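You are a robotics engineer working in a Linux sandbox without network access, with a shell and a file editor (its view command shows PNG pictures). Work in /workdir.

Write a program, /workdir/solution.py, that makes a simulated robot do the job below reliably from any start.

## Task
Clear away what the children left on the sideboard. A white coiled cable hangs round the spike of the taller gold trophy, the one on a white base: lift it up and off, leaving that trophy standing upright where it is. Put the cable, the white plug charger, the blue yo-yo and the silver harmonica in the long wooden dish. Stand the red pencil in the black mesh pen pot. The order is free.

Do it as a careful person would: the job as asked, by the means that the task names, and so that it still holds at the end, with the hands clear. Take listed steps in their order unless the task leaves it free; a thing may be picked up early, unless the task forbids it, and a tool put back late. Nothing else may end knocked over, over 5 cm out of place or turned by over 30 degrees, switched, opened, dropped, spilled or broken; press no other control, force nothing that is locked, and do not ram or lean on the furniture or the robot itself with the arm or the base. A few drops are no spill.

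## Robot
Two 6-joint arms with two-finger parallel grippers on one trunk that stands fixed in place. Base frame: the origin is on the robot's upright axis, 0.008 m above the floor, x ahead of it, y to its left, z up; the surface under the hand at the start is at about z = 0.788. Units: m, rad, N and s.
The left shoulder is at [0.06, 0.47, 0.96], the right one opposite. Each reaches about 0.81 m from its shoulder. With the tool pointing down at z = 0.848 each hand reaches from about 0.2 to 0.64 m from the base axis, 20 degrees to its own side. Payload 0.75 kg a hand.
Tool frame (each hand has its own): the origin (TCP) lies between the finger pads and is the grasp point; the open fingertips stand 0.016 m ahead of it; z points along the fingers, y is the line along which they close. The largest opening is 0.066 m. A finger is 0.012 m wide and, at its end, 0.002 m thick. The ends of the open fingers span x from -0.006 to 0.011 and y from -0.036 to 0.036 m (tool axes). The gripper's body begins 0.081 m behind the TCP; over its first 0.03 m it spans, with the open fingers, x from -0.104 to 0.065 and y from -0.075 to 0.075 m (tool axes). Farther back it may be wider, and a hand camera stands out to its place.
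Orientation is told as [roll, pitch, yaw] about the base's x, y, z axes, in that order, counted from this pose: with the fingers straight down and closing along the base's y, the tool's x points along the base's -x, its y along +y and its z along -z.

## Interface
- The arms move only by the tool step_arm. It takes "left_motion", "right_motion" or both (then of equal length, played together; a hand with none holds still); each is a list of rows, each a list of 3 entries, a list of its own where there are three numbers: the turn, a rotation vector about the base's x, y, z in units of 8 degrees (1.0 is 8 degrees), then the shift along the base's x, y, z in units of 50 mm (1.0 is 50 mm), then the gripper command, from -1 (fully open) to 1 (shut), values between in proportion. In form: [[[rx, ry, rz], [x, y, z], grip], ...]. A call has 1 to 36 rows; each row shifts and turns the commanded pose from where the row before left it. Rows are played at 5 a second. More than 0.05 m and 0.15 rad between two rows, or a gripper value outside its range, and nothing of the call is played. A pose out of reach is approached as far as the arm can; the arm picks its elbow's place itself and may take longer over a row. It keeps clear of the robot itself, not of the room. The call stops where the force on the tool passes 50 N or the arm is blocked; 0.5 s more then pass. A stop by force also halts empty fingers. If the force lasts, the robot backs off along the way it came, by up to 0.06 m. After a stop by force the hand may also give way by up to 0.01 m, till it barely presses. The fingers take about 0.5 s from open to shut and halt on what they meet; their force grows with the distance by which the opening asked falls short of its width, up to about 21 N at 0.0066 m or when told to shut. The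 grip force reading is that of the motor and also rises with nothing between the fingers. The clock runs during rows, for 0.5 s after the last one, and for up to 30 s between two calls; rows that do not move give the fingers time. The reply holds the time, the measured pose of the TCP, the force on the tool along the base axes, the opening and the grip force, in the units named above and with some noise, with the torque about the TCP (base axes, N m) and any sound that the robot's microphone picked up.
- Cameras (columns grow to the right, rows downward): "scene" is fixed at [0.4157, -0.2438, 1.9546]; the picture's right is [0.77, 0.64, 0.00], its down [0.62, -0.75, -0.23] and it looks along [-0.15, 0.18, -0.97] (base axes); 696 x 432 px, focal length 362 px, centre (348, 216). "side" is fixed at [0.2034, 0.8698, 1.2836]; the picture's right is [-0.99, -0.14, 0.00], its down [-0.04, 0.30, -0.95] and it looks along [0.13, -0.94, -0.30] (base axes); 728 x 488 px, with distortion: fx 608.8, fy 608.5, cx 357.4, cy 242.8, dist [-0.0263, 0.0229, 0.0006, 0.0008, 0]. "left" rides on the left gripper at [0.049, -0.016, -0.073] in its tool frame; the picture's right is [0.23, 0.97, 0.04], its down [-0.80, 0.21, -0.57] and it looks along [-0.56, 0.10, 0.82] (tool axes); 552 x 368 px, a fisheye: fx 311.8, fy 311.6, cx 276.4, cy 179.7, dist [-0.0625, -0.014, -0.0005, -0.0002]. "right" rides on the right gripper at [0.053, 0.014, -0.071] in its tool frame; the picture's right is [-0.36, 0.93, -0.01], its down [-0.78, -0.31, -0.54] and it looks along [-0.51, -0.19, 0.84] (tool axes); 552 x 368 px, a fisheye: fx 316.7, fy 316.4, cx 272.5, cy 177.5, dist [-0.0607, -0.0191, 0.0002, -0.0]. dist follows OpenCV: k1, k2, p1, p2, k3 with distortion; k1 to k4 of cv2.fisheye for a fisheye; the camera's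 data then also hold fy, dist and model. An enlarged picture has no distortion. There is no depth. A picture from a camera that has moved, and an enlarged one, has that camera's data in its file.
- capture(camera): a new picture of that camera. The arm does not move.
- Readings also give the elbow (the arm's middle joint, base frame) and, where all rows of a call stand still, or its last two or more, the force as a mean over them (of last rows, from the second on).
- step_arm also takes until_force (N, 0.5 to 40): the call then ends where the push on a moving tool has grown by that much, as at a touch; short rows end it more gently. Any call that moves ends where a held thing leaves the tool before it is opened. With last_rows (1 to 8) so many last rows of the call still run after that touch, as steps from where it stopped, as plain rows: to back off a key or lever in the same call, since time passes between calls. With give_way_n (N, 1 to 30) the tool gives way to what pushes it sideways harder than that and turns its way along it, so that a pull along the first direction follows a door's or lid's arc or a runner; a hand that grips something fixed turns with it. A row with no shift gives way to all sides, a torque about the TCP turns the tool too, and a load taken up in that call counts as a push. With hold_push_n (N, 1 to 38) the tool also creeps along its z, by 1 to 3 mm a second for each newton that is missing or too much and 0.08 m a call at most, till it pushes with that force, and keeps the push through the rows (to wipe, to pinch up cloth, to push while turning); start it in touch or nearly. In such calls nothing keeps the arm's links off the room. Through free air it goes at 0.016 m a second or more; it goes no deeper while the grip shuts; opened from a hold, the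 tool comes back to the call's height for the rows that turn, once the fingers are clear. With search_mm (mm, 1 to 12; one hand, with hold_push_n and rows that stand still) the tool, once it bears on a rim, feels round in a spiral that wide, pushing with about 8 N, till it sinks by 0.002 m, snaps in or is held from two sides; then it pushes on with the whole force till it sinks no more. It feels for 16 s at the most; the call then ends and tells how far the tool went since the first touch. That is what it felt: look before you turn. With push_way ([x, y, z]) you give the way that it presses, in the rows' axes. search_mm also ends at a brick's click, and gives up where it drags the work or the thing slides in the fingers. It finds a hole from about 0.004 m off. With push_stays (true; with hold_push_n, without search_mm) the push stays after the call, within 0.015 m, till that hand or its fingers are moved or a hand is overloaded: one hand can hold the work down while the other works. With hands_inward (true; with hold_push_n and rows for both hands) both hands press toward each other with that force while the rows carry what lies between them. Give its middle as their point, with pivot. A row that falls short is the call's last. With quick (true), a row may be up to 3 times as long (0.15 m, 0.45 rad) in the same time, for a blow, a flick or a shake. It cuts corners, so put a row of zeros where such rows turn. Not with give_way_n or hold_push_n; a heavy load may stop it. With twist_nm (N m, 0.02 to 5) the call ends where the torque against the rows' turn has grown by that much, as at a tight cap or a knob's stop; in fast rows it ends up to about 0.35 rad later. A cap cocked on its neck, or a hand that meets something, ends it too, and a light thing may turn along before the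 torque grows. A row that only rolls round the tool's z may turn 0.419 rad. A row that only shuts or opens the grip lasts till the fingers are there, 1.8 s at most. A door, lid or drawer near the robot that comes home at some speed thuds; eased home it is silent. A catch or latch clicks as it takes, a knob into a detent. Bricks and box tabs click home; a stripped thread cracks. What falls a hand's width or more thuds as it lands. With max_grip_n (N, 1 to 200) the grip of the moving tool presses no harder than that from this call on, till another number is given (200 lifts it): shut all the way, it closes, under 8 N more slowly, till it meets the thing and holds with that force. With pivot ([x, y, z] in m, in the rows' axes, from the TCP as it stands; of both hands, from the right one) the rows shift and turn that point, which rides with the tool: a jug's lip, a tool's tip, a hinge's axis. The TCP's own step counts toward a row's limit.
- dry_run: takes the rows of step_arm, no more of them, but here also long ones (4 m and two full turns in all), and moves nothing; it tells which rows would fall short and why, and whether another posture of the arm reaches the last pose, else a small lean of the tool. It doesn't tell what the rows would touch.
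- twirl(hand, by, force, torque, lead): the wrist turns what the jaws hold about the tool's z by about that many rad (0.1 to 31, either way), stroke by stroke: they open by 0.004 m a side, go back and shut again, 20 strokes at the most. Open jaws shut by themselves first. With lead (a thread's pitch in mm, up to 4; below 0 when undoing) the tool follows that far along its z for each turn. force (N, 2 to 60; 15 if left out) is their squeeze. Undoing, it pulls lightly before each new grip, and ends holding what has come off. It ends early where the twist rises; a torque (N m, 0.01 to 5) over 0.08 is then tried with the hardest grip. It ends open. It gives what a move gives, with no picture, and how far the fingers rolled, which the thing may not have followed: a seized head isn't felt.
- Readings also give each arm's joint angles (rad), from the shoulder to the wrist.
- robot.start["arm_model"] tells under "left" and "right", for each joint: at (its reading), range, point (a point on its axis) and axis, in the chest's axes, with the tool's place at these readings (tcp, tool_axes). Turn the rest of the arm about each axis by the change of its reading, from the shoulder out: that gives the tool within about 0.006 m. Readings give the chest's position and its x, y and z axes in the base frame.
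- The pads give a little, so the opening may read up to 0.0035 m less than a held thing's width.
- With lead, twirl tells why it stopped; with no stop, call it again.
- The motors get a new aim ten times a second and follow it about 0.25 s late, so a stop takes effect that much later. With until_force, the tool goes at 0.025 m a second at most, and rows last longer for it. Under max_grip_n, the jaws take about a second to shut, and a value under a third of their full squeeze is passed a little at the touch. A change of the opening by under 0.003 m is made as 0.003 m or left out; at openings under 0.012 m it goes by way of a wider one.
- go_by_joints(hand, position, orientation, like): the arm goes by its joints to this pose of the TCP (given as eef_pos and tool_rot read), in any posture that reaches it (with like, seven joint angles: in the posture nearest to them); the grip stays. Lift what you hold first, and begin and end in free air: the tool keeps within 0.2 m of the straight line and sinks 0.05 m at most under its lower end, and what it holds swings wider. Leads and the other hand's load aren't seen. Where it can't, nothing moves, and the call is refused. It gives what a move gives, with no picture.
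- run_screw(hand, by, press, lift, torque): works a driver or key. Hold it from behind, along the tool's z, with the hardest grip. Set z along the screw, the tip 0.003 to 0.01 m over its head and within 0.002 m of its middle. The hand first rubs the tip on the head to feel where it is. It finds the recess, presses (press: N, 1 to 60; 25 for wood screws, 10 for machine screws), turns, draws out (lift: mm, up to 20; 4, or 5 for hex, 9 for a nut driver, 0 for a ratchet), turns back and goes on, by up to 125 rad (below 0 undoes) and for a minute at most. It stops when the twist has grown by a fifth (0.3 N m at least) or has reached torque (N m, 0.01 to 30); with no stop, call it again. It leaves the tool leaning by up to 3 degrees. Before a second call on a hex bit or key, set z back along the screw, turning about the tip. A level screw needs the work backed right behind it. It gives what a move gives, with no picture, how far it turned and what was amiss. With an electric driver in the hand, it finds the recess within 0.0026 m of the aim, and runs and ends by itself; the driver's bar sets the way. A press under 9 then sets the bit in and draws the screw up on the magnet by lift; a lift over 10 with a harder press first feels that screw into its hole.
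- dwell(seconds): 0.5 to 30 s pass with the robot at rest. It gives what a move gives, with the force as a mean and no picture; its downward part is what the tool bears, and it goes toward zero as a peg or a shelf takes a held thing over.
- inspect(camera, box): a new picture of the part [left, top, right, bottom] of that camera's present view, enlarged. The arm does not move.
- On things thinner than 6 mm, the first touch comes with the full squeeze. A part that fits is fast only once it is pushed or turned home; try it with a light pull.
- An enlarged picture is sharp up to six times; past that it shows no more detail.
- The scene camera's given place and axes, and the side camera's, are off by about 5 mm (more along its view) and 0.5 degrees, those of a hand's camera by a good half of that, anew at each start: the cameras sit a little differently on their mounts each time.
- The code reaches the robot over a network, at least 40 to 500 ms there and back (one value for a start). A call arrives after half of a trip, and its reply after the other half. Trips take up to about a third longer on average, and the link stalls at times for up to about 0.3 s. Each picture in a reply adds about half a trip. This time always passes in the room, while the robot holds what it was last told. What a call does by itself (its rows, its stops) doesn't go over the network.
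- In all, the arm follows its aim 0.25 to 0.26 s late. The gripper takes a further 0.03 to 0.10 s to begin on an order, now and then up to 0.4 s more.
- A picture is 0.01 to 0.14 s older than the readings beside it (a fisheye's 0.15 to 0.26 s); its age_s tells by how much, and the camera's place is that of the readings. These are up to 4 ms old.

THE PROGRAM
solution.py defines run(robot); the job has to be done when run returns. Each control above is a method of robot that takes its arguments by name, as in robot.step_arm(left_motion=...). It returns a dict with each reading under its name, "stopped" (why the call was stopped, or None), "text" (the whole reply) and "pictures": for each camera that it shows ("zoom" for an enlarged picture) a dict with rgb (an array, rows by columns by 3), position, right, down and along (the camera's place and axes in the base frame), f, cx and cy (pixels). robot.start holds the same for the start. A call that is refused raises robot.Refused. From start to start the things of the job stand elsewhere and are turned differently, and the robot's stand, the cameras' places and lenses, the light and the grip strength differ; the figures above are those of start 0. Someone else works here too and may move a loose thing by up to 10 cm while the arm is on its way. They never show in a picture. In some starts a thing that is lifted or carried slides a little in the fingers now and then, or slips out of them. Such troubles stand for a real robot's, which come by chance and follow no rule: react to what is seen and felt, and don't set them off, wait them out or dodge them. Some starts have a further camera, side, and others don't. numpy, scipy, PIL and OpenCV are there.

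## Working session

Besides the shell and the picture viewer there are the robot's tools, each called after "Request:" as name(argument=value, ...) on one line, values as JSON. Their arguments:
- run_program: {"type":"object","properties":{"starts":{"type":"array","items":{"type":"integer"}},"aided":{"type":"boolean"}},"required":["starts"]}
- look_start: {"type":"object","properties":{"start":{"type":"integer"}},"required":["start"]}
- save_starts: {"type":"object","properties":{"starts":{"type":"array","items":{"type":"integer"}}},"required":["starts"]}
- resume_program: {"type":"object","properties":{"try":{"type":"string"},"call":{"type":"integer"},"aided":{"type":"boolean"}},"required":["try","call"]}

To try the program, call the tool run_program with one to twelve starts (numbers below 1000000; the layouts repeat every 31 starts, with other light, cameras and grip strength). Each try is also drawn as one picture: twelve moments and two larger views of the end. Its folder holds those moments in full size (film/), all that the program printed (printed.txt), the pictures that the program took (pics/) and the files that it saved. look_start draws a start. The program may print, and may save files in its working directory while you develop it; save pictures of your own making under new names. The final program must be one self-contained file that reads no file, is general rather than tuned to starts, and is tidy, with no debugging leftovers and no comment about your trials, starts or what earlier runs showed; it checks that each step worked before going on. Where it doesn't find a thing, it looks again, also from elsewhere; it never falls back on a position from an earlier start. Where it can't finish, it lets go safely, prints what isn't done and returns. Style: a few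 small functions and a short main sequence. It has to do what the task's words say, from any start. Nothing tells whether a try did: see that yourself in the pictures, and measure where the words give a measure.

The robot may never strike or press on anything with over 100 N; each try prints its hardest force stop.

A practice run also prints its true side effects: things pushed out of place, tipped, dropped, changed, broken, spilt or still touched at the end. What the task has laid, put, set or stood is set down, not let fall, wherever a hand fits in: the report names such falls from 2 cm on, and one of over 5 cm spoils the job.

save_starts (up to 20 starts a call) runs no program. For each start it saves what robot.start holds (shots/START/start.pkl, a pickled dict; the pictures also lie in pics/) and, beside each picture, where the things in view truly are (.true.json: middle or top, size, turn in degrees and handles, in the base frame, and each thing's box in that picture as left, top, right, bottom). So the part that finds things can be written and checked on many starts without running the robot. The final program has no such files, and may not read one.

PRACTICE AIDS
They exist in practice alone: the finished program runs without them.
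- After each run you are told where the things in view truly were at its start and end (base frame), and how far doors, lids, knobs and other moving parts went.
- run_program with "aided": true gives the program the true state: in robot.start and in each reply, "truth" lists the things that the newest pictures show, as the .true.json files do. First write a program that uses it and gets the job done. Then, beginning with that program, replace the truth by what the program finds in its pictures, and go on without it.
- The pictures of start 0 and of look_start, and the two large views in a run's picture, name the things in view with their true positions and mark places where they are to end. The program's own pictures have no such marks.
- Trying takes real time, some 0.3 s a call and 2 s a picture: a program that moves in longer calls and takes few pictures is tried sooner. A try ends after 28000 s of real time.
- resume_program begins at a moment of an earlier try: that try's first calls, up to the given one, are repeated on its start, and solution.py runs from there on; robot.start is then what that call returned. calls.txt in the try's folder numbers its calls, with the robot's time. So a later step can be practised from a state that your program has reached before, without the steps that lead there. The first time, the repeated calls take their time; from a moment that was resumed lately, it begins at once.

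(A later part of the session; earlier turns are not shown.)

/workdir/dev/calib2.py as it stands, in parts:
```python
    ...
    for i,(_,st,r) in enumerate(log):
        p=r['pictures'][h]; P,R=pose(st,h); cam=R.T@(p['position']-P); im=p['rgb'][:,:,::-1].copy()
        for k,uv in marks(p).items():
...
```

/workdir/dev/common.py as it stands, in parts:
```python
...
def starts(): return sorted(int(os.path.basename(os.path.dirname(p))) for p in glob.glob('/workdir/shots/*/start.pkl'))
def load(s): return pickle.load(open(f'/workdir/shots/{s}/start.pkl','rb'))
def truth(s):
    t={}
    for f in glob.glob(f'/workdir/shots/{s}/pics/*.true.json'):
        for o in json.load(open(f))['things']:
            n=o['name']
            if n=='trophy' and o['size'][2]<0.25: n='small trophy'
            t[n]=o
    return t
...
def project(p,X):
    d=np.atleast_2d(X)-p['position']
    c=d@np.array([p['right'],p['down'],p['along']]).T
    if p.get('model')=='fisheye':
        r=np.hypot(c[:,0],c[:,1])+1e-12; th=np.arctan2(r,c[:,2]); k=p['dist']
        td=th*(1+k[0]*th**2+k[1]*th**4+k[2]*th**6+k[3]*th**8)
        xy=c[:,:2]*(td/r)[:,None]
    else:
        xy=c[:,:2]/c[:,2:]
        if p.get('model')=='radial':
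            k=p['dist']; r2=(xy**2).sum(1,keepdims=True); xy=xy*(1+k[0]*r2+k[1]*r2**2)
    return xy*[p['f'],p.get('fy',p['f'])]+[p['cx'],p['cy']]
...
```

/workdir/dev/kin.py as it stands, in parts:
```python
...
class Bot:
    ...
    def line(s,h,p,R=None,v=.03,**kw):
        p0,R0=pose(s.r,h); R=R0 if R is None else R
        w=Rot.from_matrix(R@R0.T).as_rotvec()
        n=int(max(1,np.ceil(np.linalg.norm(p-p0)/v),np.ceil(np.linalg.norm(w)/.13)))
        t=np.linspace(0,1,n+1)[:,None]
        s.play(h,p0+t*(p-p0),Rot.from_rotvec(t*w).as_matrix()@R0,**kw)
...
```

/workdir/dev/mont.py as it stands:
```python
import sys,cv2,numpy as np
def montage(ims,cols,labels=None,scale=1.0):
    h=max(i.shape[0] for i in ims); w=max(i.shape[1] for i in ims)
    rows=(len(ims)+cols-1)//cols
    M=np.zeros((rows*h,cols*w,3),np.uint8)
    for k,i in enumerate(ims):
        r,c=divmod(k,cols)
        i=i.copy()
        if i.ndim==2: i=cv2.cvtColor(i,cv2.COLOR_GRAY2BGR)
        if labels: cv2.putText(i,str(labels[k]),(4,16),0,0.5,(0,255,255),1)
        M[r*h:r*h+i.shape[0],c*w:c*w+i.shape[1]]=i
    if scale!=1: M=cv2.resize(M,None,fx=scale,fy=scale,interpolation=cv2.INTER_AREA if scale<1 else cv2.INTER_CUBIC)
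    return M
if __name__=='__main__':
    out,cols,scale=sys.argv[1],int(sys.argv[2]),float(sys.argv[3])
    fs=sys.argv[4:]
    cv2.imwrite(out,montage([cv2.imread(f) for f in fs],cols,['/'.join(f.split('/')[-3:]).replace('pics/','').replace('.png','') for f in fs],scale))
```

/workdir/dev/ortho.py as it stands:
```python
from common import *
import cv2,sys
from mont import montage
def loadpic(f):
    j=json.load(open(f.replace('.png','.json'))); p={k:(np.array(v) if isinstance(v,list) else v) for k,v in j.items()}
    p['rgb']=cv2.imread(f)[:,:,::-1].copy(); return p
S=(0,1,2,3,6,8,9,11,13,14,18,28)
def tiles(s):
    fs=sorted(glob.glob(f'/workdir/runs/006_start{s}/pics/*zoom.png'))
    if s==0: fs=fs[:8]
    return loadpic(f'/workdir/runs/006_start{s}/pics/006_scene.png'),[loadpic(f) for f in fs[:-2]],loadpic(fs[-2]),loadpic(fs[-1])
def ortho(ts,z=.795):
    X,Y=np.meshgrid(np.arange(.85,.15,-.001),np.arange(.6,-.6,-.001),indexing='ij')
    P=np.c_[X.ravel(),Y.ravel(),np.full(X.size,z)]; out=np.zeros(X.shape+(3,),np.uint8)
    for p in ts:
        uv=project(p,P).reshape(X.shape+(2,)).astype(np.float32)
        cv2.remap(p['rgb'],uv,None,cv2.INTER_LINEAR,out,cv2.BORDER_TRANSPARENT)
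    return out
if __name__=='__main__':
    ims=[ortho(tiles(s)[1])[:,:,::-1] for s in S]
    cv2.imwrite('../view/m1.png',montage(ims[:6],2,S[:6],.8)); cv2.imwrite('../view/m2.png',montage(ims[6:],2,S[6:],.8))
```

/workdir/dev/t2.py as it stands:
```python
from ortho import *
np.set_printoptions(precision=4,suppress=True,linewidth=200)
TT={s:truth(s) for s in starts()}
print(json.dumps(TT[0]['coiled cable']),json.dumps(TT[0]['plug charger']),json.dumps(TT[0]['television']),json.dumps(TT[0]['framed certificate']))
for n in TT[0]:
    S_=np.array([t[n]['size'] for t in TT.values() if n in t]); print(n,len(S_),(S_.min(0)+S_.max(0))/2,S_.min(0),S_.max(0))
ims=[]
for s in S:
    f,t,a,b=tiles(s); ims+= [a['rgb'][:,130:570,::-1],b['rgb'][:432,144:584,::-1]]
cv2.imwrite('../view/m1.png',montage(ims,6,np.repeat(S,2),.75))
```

View /workdir/view/m1.png

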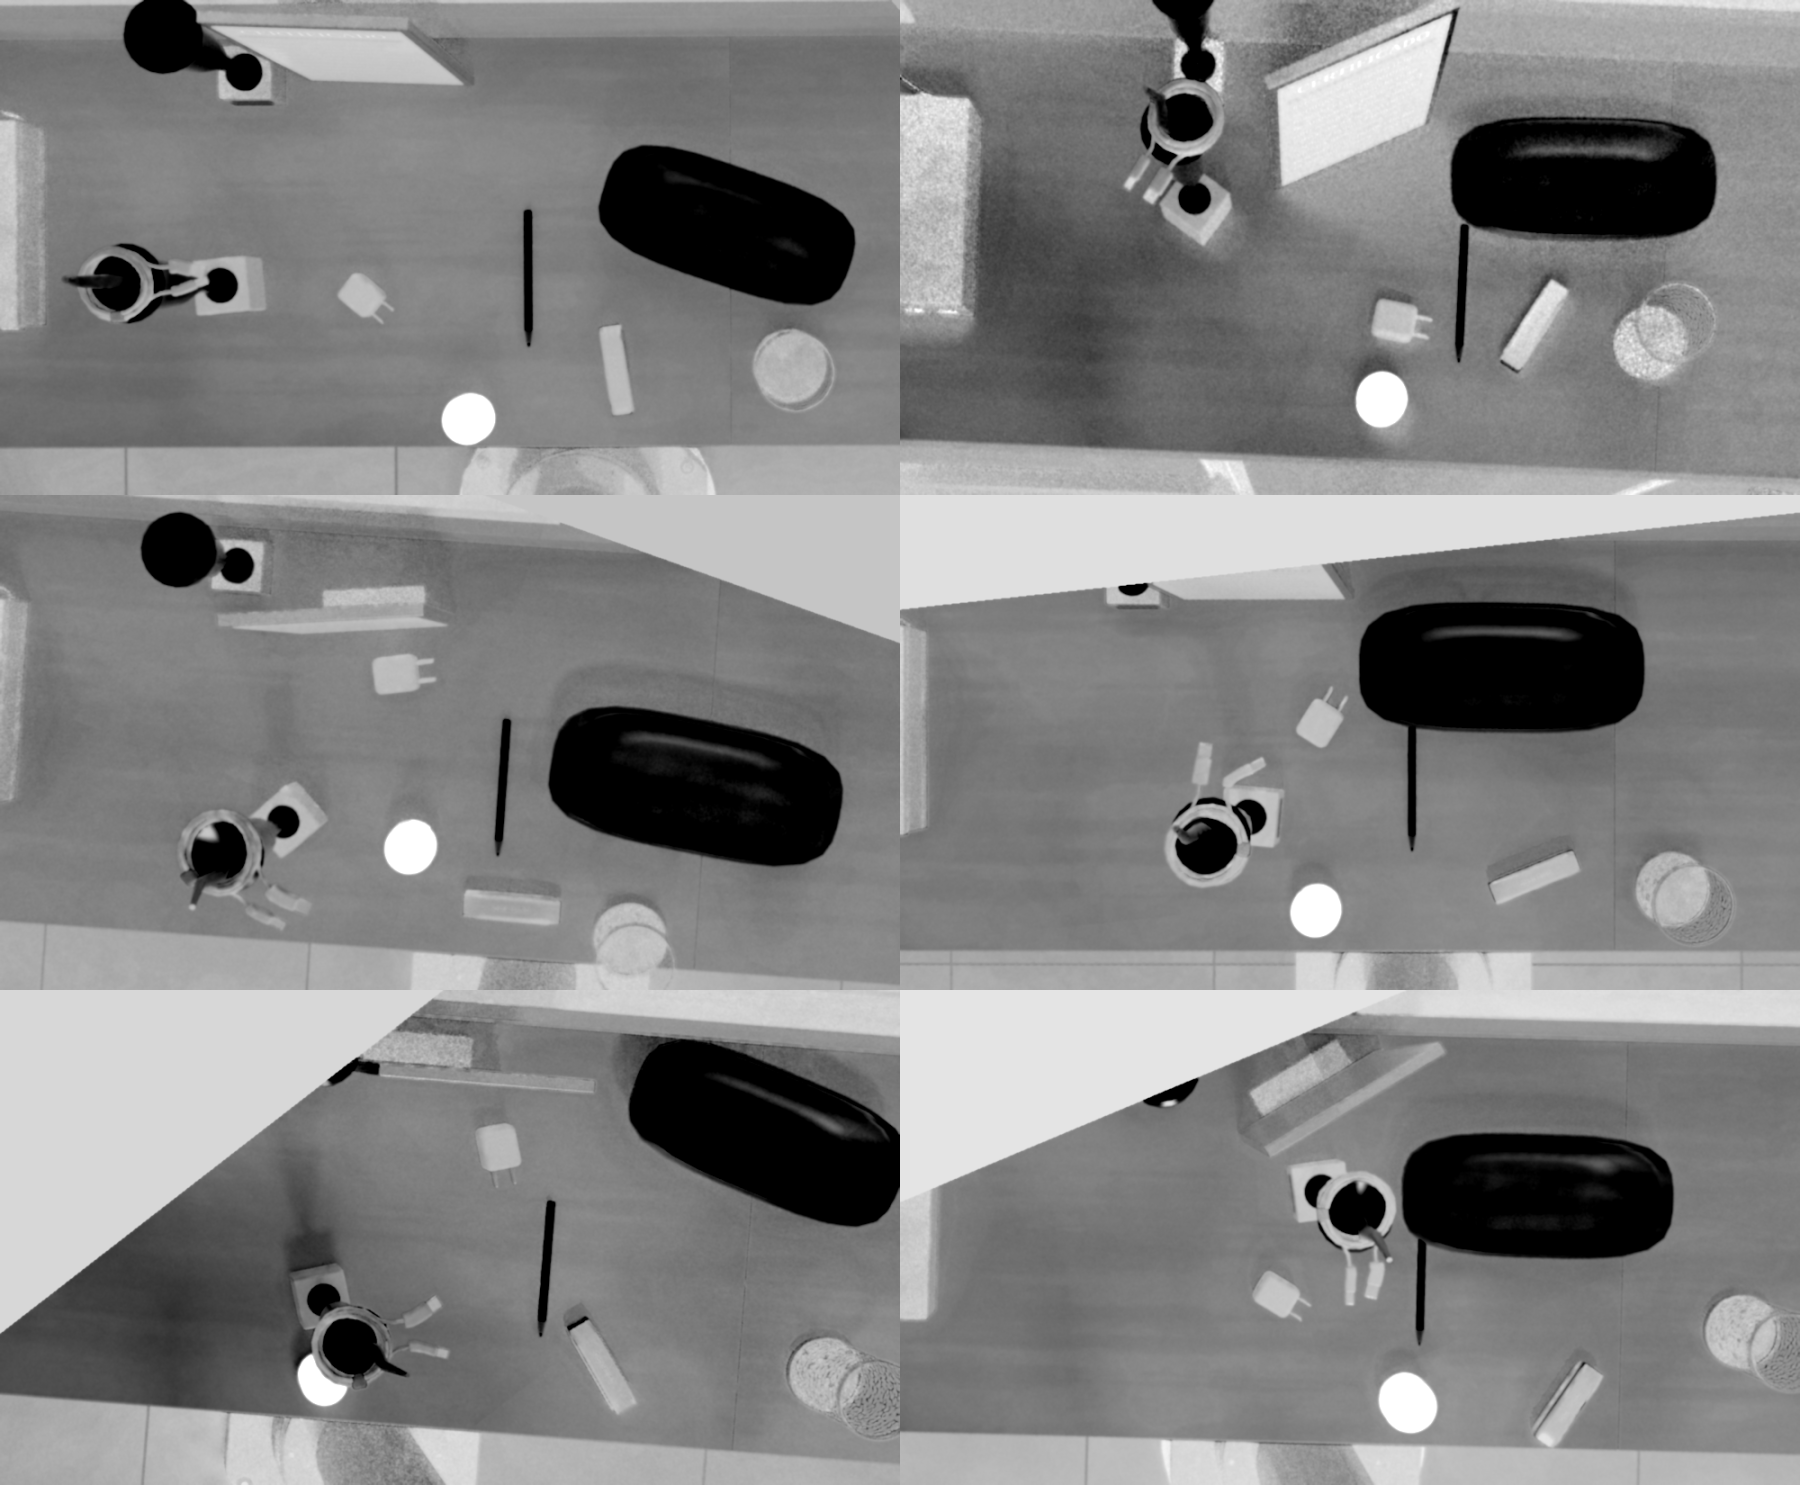

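```bash
cd /workdir/dev && sed -i "s/json.dumps(TT\[0\]\['television'\]),//" t2.py && python3 t2.py; python3 - <<'EOF'
from common import *
for s in starts():
    t=truth(s)
    if 'television' in t: print(s,t['television'],t['carved wooden dish'].get('centre'))
EOF
```

```text
{"name": "coiled cable", "centre": [0.43, 0.278, 1.018], "corners": [[0.45, 0.238, 1.018], [0.444, 0.32, 1.025], [0.396, 0.294, 1.013], [0.432, 0.23, 1.017]], "top_z": 1.025, "box": [390, 244, 477, 294]} {"name": "plug charger", "centre": [0.412, 0.14, 0.799], "size": [0.058, 0.034, 0.022], "yaw": -130.0, "tilt": 0, "foot_top_z": [0.787, 0.81], "box": [290, 115, 330, 155]} {"name": "framed certificate", "centre": [0.675, 0.117, 0.912], "size": [0.188, 0.043, 0.248], "yaw": -92.0, "tilt": 0, "foot_top_z": [0.787, 1.036], "box": [189, 236, 335, 369]}
1 {'name': 'television', 'centre': [0.484, -0.782, 1.04], 'size': [0.744, 0.21, 0.505], 'yaw': -86.0, 'tilt': 0, 'foot_top_z': [0.787, 1.292], 'box': [-66, 61, -28, 139]} [0.588, -0.131, 0.811]
5 {'name': 'television', 'centre': [0.471, -0.773, 1.043], 'size': [0.744, 0.21, 0.505], 'yaw': -91.0, 'tilt': 0, 'foot_top_z': [0.791, 1.296]} [0.64, -0.181, 0.815]
10 {'name': 'television', 'centre': [0.479, -0.852, 1.052], 'size': [0.744, 0.21, 0.505], 'yaw': -87.0, 'tilt': 0, 'foot_top_z': [0.8, 1.305]} [0.578, -0.087, 0.824]
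11 {'name': 'television', 'centre': [0.419, -0.752, 1.047], 'size': [0.744, 0.21, 0.505], 'yaw': -93.0, 'tilt': 0, 'foot_top_z': [0.794, 1.299]} [0.625, -0.106, 0.82]
17 {'name': 'television', 'centre': [0.398, -0.751, 1.056], 'size': [0.744, 0.21, 0.505], 'yaw': -94.0, 'tilt': 0, 'foot_top_z': [0.804, 1.309]} [0.567, -0.038, 0.828]
19 {'name': 'television', 'centre': [0.502, -0.779, 1.056], 'size': [0.744, 0.21, 0.505], 'yaw': -85.0, 'tilt': 0, 'foot_top_z': [0.804, 1.309]} [0.587, -0.016, 0.826]
20 {'name': 'television', 'centre': [0.499, -0.821, 1.044], 'size': [0.744, 0.21, 0.505], 'yaw': -92.0, 'tilt': 0, 'foot_top_z': [0.792, 1.297]} [0.7, -0.181, 0.814]
30 {'name': 'television', 'centre': [0.437, -0.809, 1.052], 'size': [0.744, 0.21, 0.505], 'yaw': -88.0, 'tilt': 0, 'foot_top_z': [0.8, 1.305]} [0.581, -0.121, 0.823]
32 {'name': 'television', 'centre': [0.484, -0.782, 1.04], 'size': [0.744, 0.21, 0.505], 'yaw': -86.0, 'tilt': 0, 'foot_top_z': [0.787, 1.292], 'box': [-22, 117, -8, 144]} [0.588, -0.131, 0.811]
36 {'name': 'television', 'centre': [0.471, -0.773, 1.043], 'size': [0.744, 0.21, 0.505], 'yaw': -91.0, 'tilt': 0, 'foot_top_z': [0.791, 1.296]} [0.64, -0.181, 0.815]Traceback (most recent call last):
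  File "/workdir/dev/t2.py", line 6, in <module>
    S_=np.array([t[n]['size'] for t in TT.values() if n in t]); print(n,len(S_),(S_.min(0)+S_.max(0))/2,S_.min(0),S_.max(0))
                 ~~~~^^^^^^^^
KeyError: 'size'
```

View /workdir/view/m1.png

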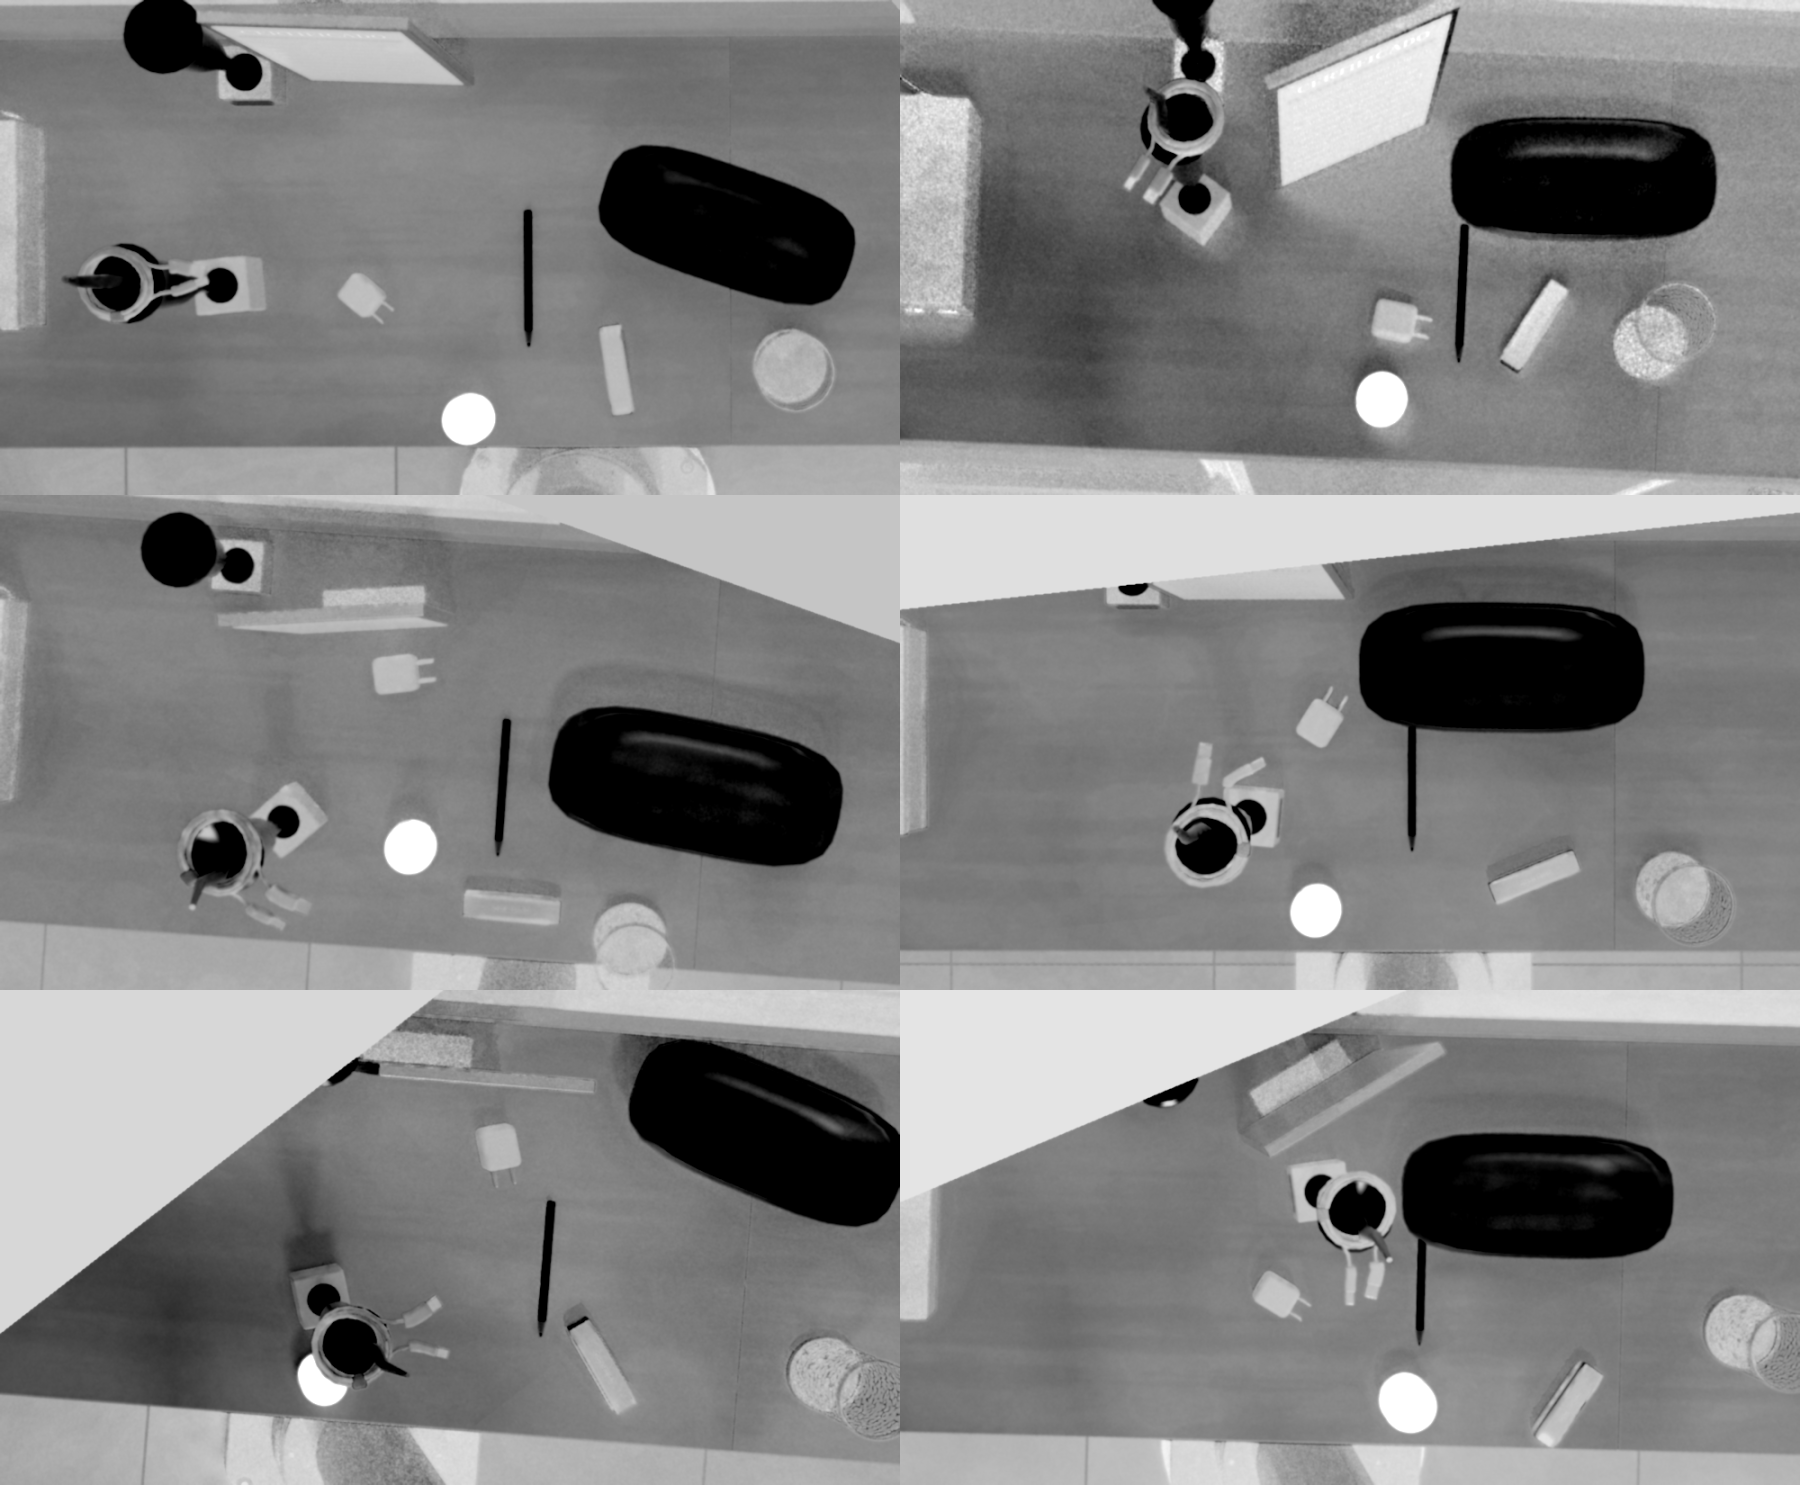

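```bash
cd /workdir/dev && rm ../view/m1.png; sed -i "s/if n in t\])/if n in t and 'size' in t[n]])/" t2.py && python3 t2.py
```

```text
{"name": "coiled cable", "centre": [0.43, 0.278, 1.018], "corners": [[0.45, 0.238, 1.018], [0.444, 0.32, 1.025], [0.396, 0.294, 1.013], [0.432, 0.23, 1.017]], "top_z": 1.025, "box": [390, 244, 477, 294]} {"name": "plug charger", "centre": [0.412, 0.14, 0.799], "size": [0.058, 0.034, 0.022], "yaw": -130.0, "tilt": 0, "foot_top_z": [0.787, 0.81], "box": [290, 115, 330, 155]} {"name": "framed certificate", "centre": [0.675, 0.117, 0.912], "size": [0.188, 0.043, 0.248], "yaw": -92.0, "tilt": 0, "foot_top_z": [0.787, 1.036], "box": [189, 236, 335, 369]}
coiled cable 17 [0.1125 0.07   0.014 ] [0.104 0.065 0.013] [0.121 0.075 0.015]
carved wooden dish 39 [0.3    0.1365 0.0475] [0.277 0.126 0.044] [0.323 0.147 0.051]
plug charger 39 [0.062  0.0365 0.024 ] [0.058 0.034 0.022] [0.066 0.039 0.026]
yo-yo 39 [0.055 0.055 0.036] [0.051 0.051 0.033] [0.059 0.059 0.039]
harmonica 39 [0.1025 0.028  0.0215] [0.095 0.026 0.02 ] [0.11  0.03  0.023]
coloured pencil 39 [0.008 0.007 0.15 ] [0.008 0.007 0.15 ] [0.008 0.007 0.15 ]
pen pot 39 [0.08  0.08  0.098] [0.08  0.08  0.098] [0.08  0.08  0.098]
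trophy 39 [0.0695 0.0695 0.332 ] [0.066 0.066 0.315] [0.073 0.073 0.349]
framed certificate 7 [0.191 0.046 0.251] [0.181 0.043 0.243] [0.201 0.049 0.259]Traceback (most recent call last):
  File "/workdir/dev/t2.py", line 10, in <module>
    cv2.imwrite('../view/m1.png',montage(ims,6,np.repeat(S,2),.75))
                                 ~~~~~~~^^^^^^^^^^^^^^^^^^^^^^^^^^
  File "/workdir/dev/mont.py", line 10, in montage
    if labels: cv2.putText(i,str(labels[k]),(4,16),0,0.5,(0,255,255),1)
       ^^^^^^
ValueError: The truth value of an array with more than one element is ambiguous. Use a.any() or a.all()
```

```bash
cd /workdir/dev && sed -i "s/if labels:/if labels is not None:/" mont.py && python3 t2.py >/dev/null && echo ok
```

```text
ok
```

View /workdir/view/m1.png

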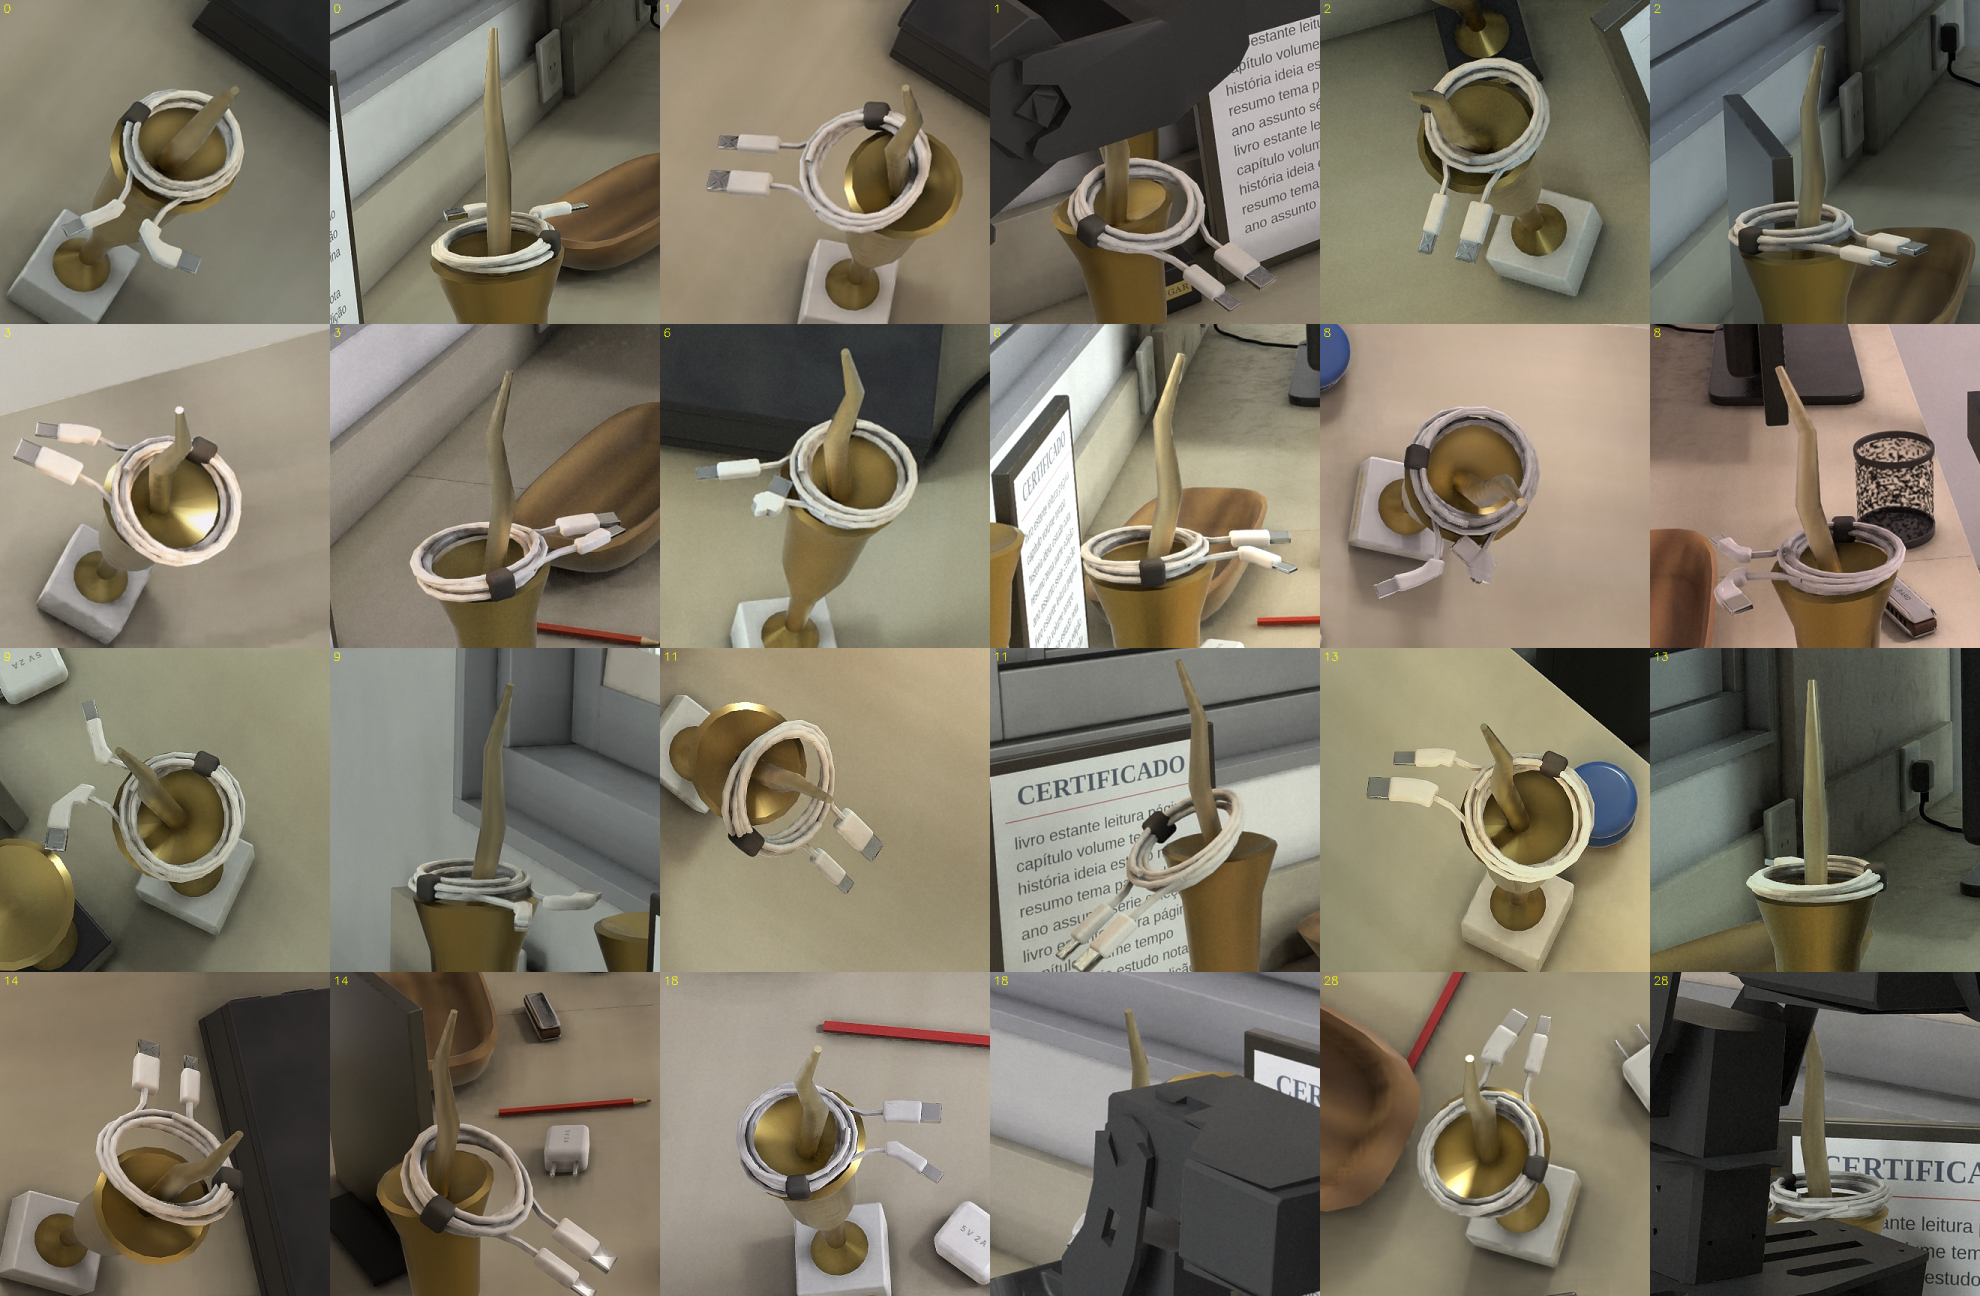

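```bash
cd /workdir/dev && cat > t3.py <<'EOF'
from ortho import *
def plane(ps,o,a,b,ra,rb,res,step):
    B,A=np.meshgrid(np.arange(rb[1],rb[0],-res),np.arange(ra[0],ra[1],res),indexing='ij')
    X=np.array(o)+A.reshape(-1,1)*a+B.reshape(-1,1)*b; im=np.zeros(A.shape+(3,),np.uint8)
    for p in ps: cv2.remap(p['rgb'],project(p,X).reshape(A.shape+(2,)).astype(np.float32),None,1,im,cv2.BORDER_TRANSPARENT)
    im=im[:,:,::-1].copy(); g=im.copy()
    for v in np.arange(-.4,.4,step):
        r=int(round((rb[1]-v)/res)); cv2.line(g,(0,r),(9999,r),(0,255,0),1); cv2.putText(im,'%d'%round(v*1000),(0,r),0,.4,(0,0,255),1)
        r=int(round((v-ra[0])/res)); cv2.line(g,(r,0),(r,9999),(0,255,0),1); cv2.putText(im,'%d'%round(v*1000),(r,len(im)-3),0,.4,(0,0,255),1)
    return cv2.addWeighted(im,.8,g,.2,0)
Z=np.array([0,0,1.]); ims=[]
for s in (0,2,9):
    T=truth(s)['trophy']; p=load(s)['pictures']['side']; k=T['size'][2]/.332; o=np.r_[T['centre'][:2],T['foot_top_z'][0]]
    a=np.cross(o-p['position'],Z); a/=np.linalg.norm(a); print(T['yaw'],np.degrees(np.arctan2(a[1],a[0])))
    ims.append(plane([p],o,a*k,Z*k,(-.07,.07),(-.03,.35),.0005,.02))
M=np.zeros((760,1900,3),np.uint8); M[:,:840]=np.hstack(ims)[:760,:840]
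s=6; ts=tiles(s)[1]; T=truth(s)
def top(n,nom,ra,rb,res,step):
    t=T[n]; k=t['size'][0]/nom; y=np.radians(t['yaw']); return plane(ts,np.r_[t['centre'][:2],t['foot_top_z'][1]],k*np.array([np.cos(y),np.sin(y),0]),k*np.array([-np.sin(y),np.cos(y),0]),ra,rb,res,step)
i=top('carved wooden dish',.3,(-.18,.18),(-.095,.095),.0005,.02); M[:len(i),840:840+i.shape[1]]=i
i=top('plug charger',.062,(-.06,.06),(-.045,.045),.00025,.01); M[390:390+len(i),840:840+i.shape[1]]=i
i=top('harmonica',.1025,(-.07,.07),(-.045,.045),.00025,.01); M[390:390+len(i),1330:1330+i.shape[1]]=i
cv2.imwrite('../view/m1.png',M)
EOF
python3 t3.py
```

```text
-85.0 -158.85811556680957
144.0 -167.26687096059743
-62.0 -14.002896427645027
```

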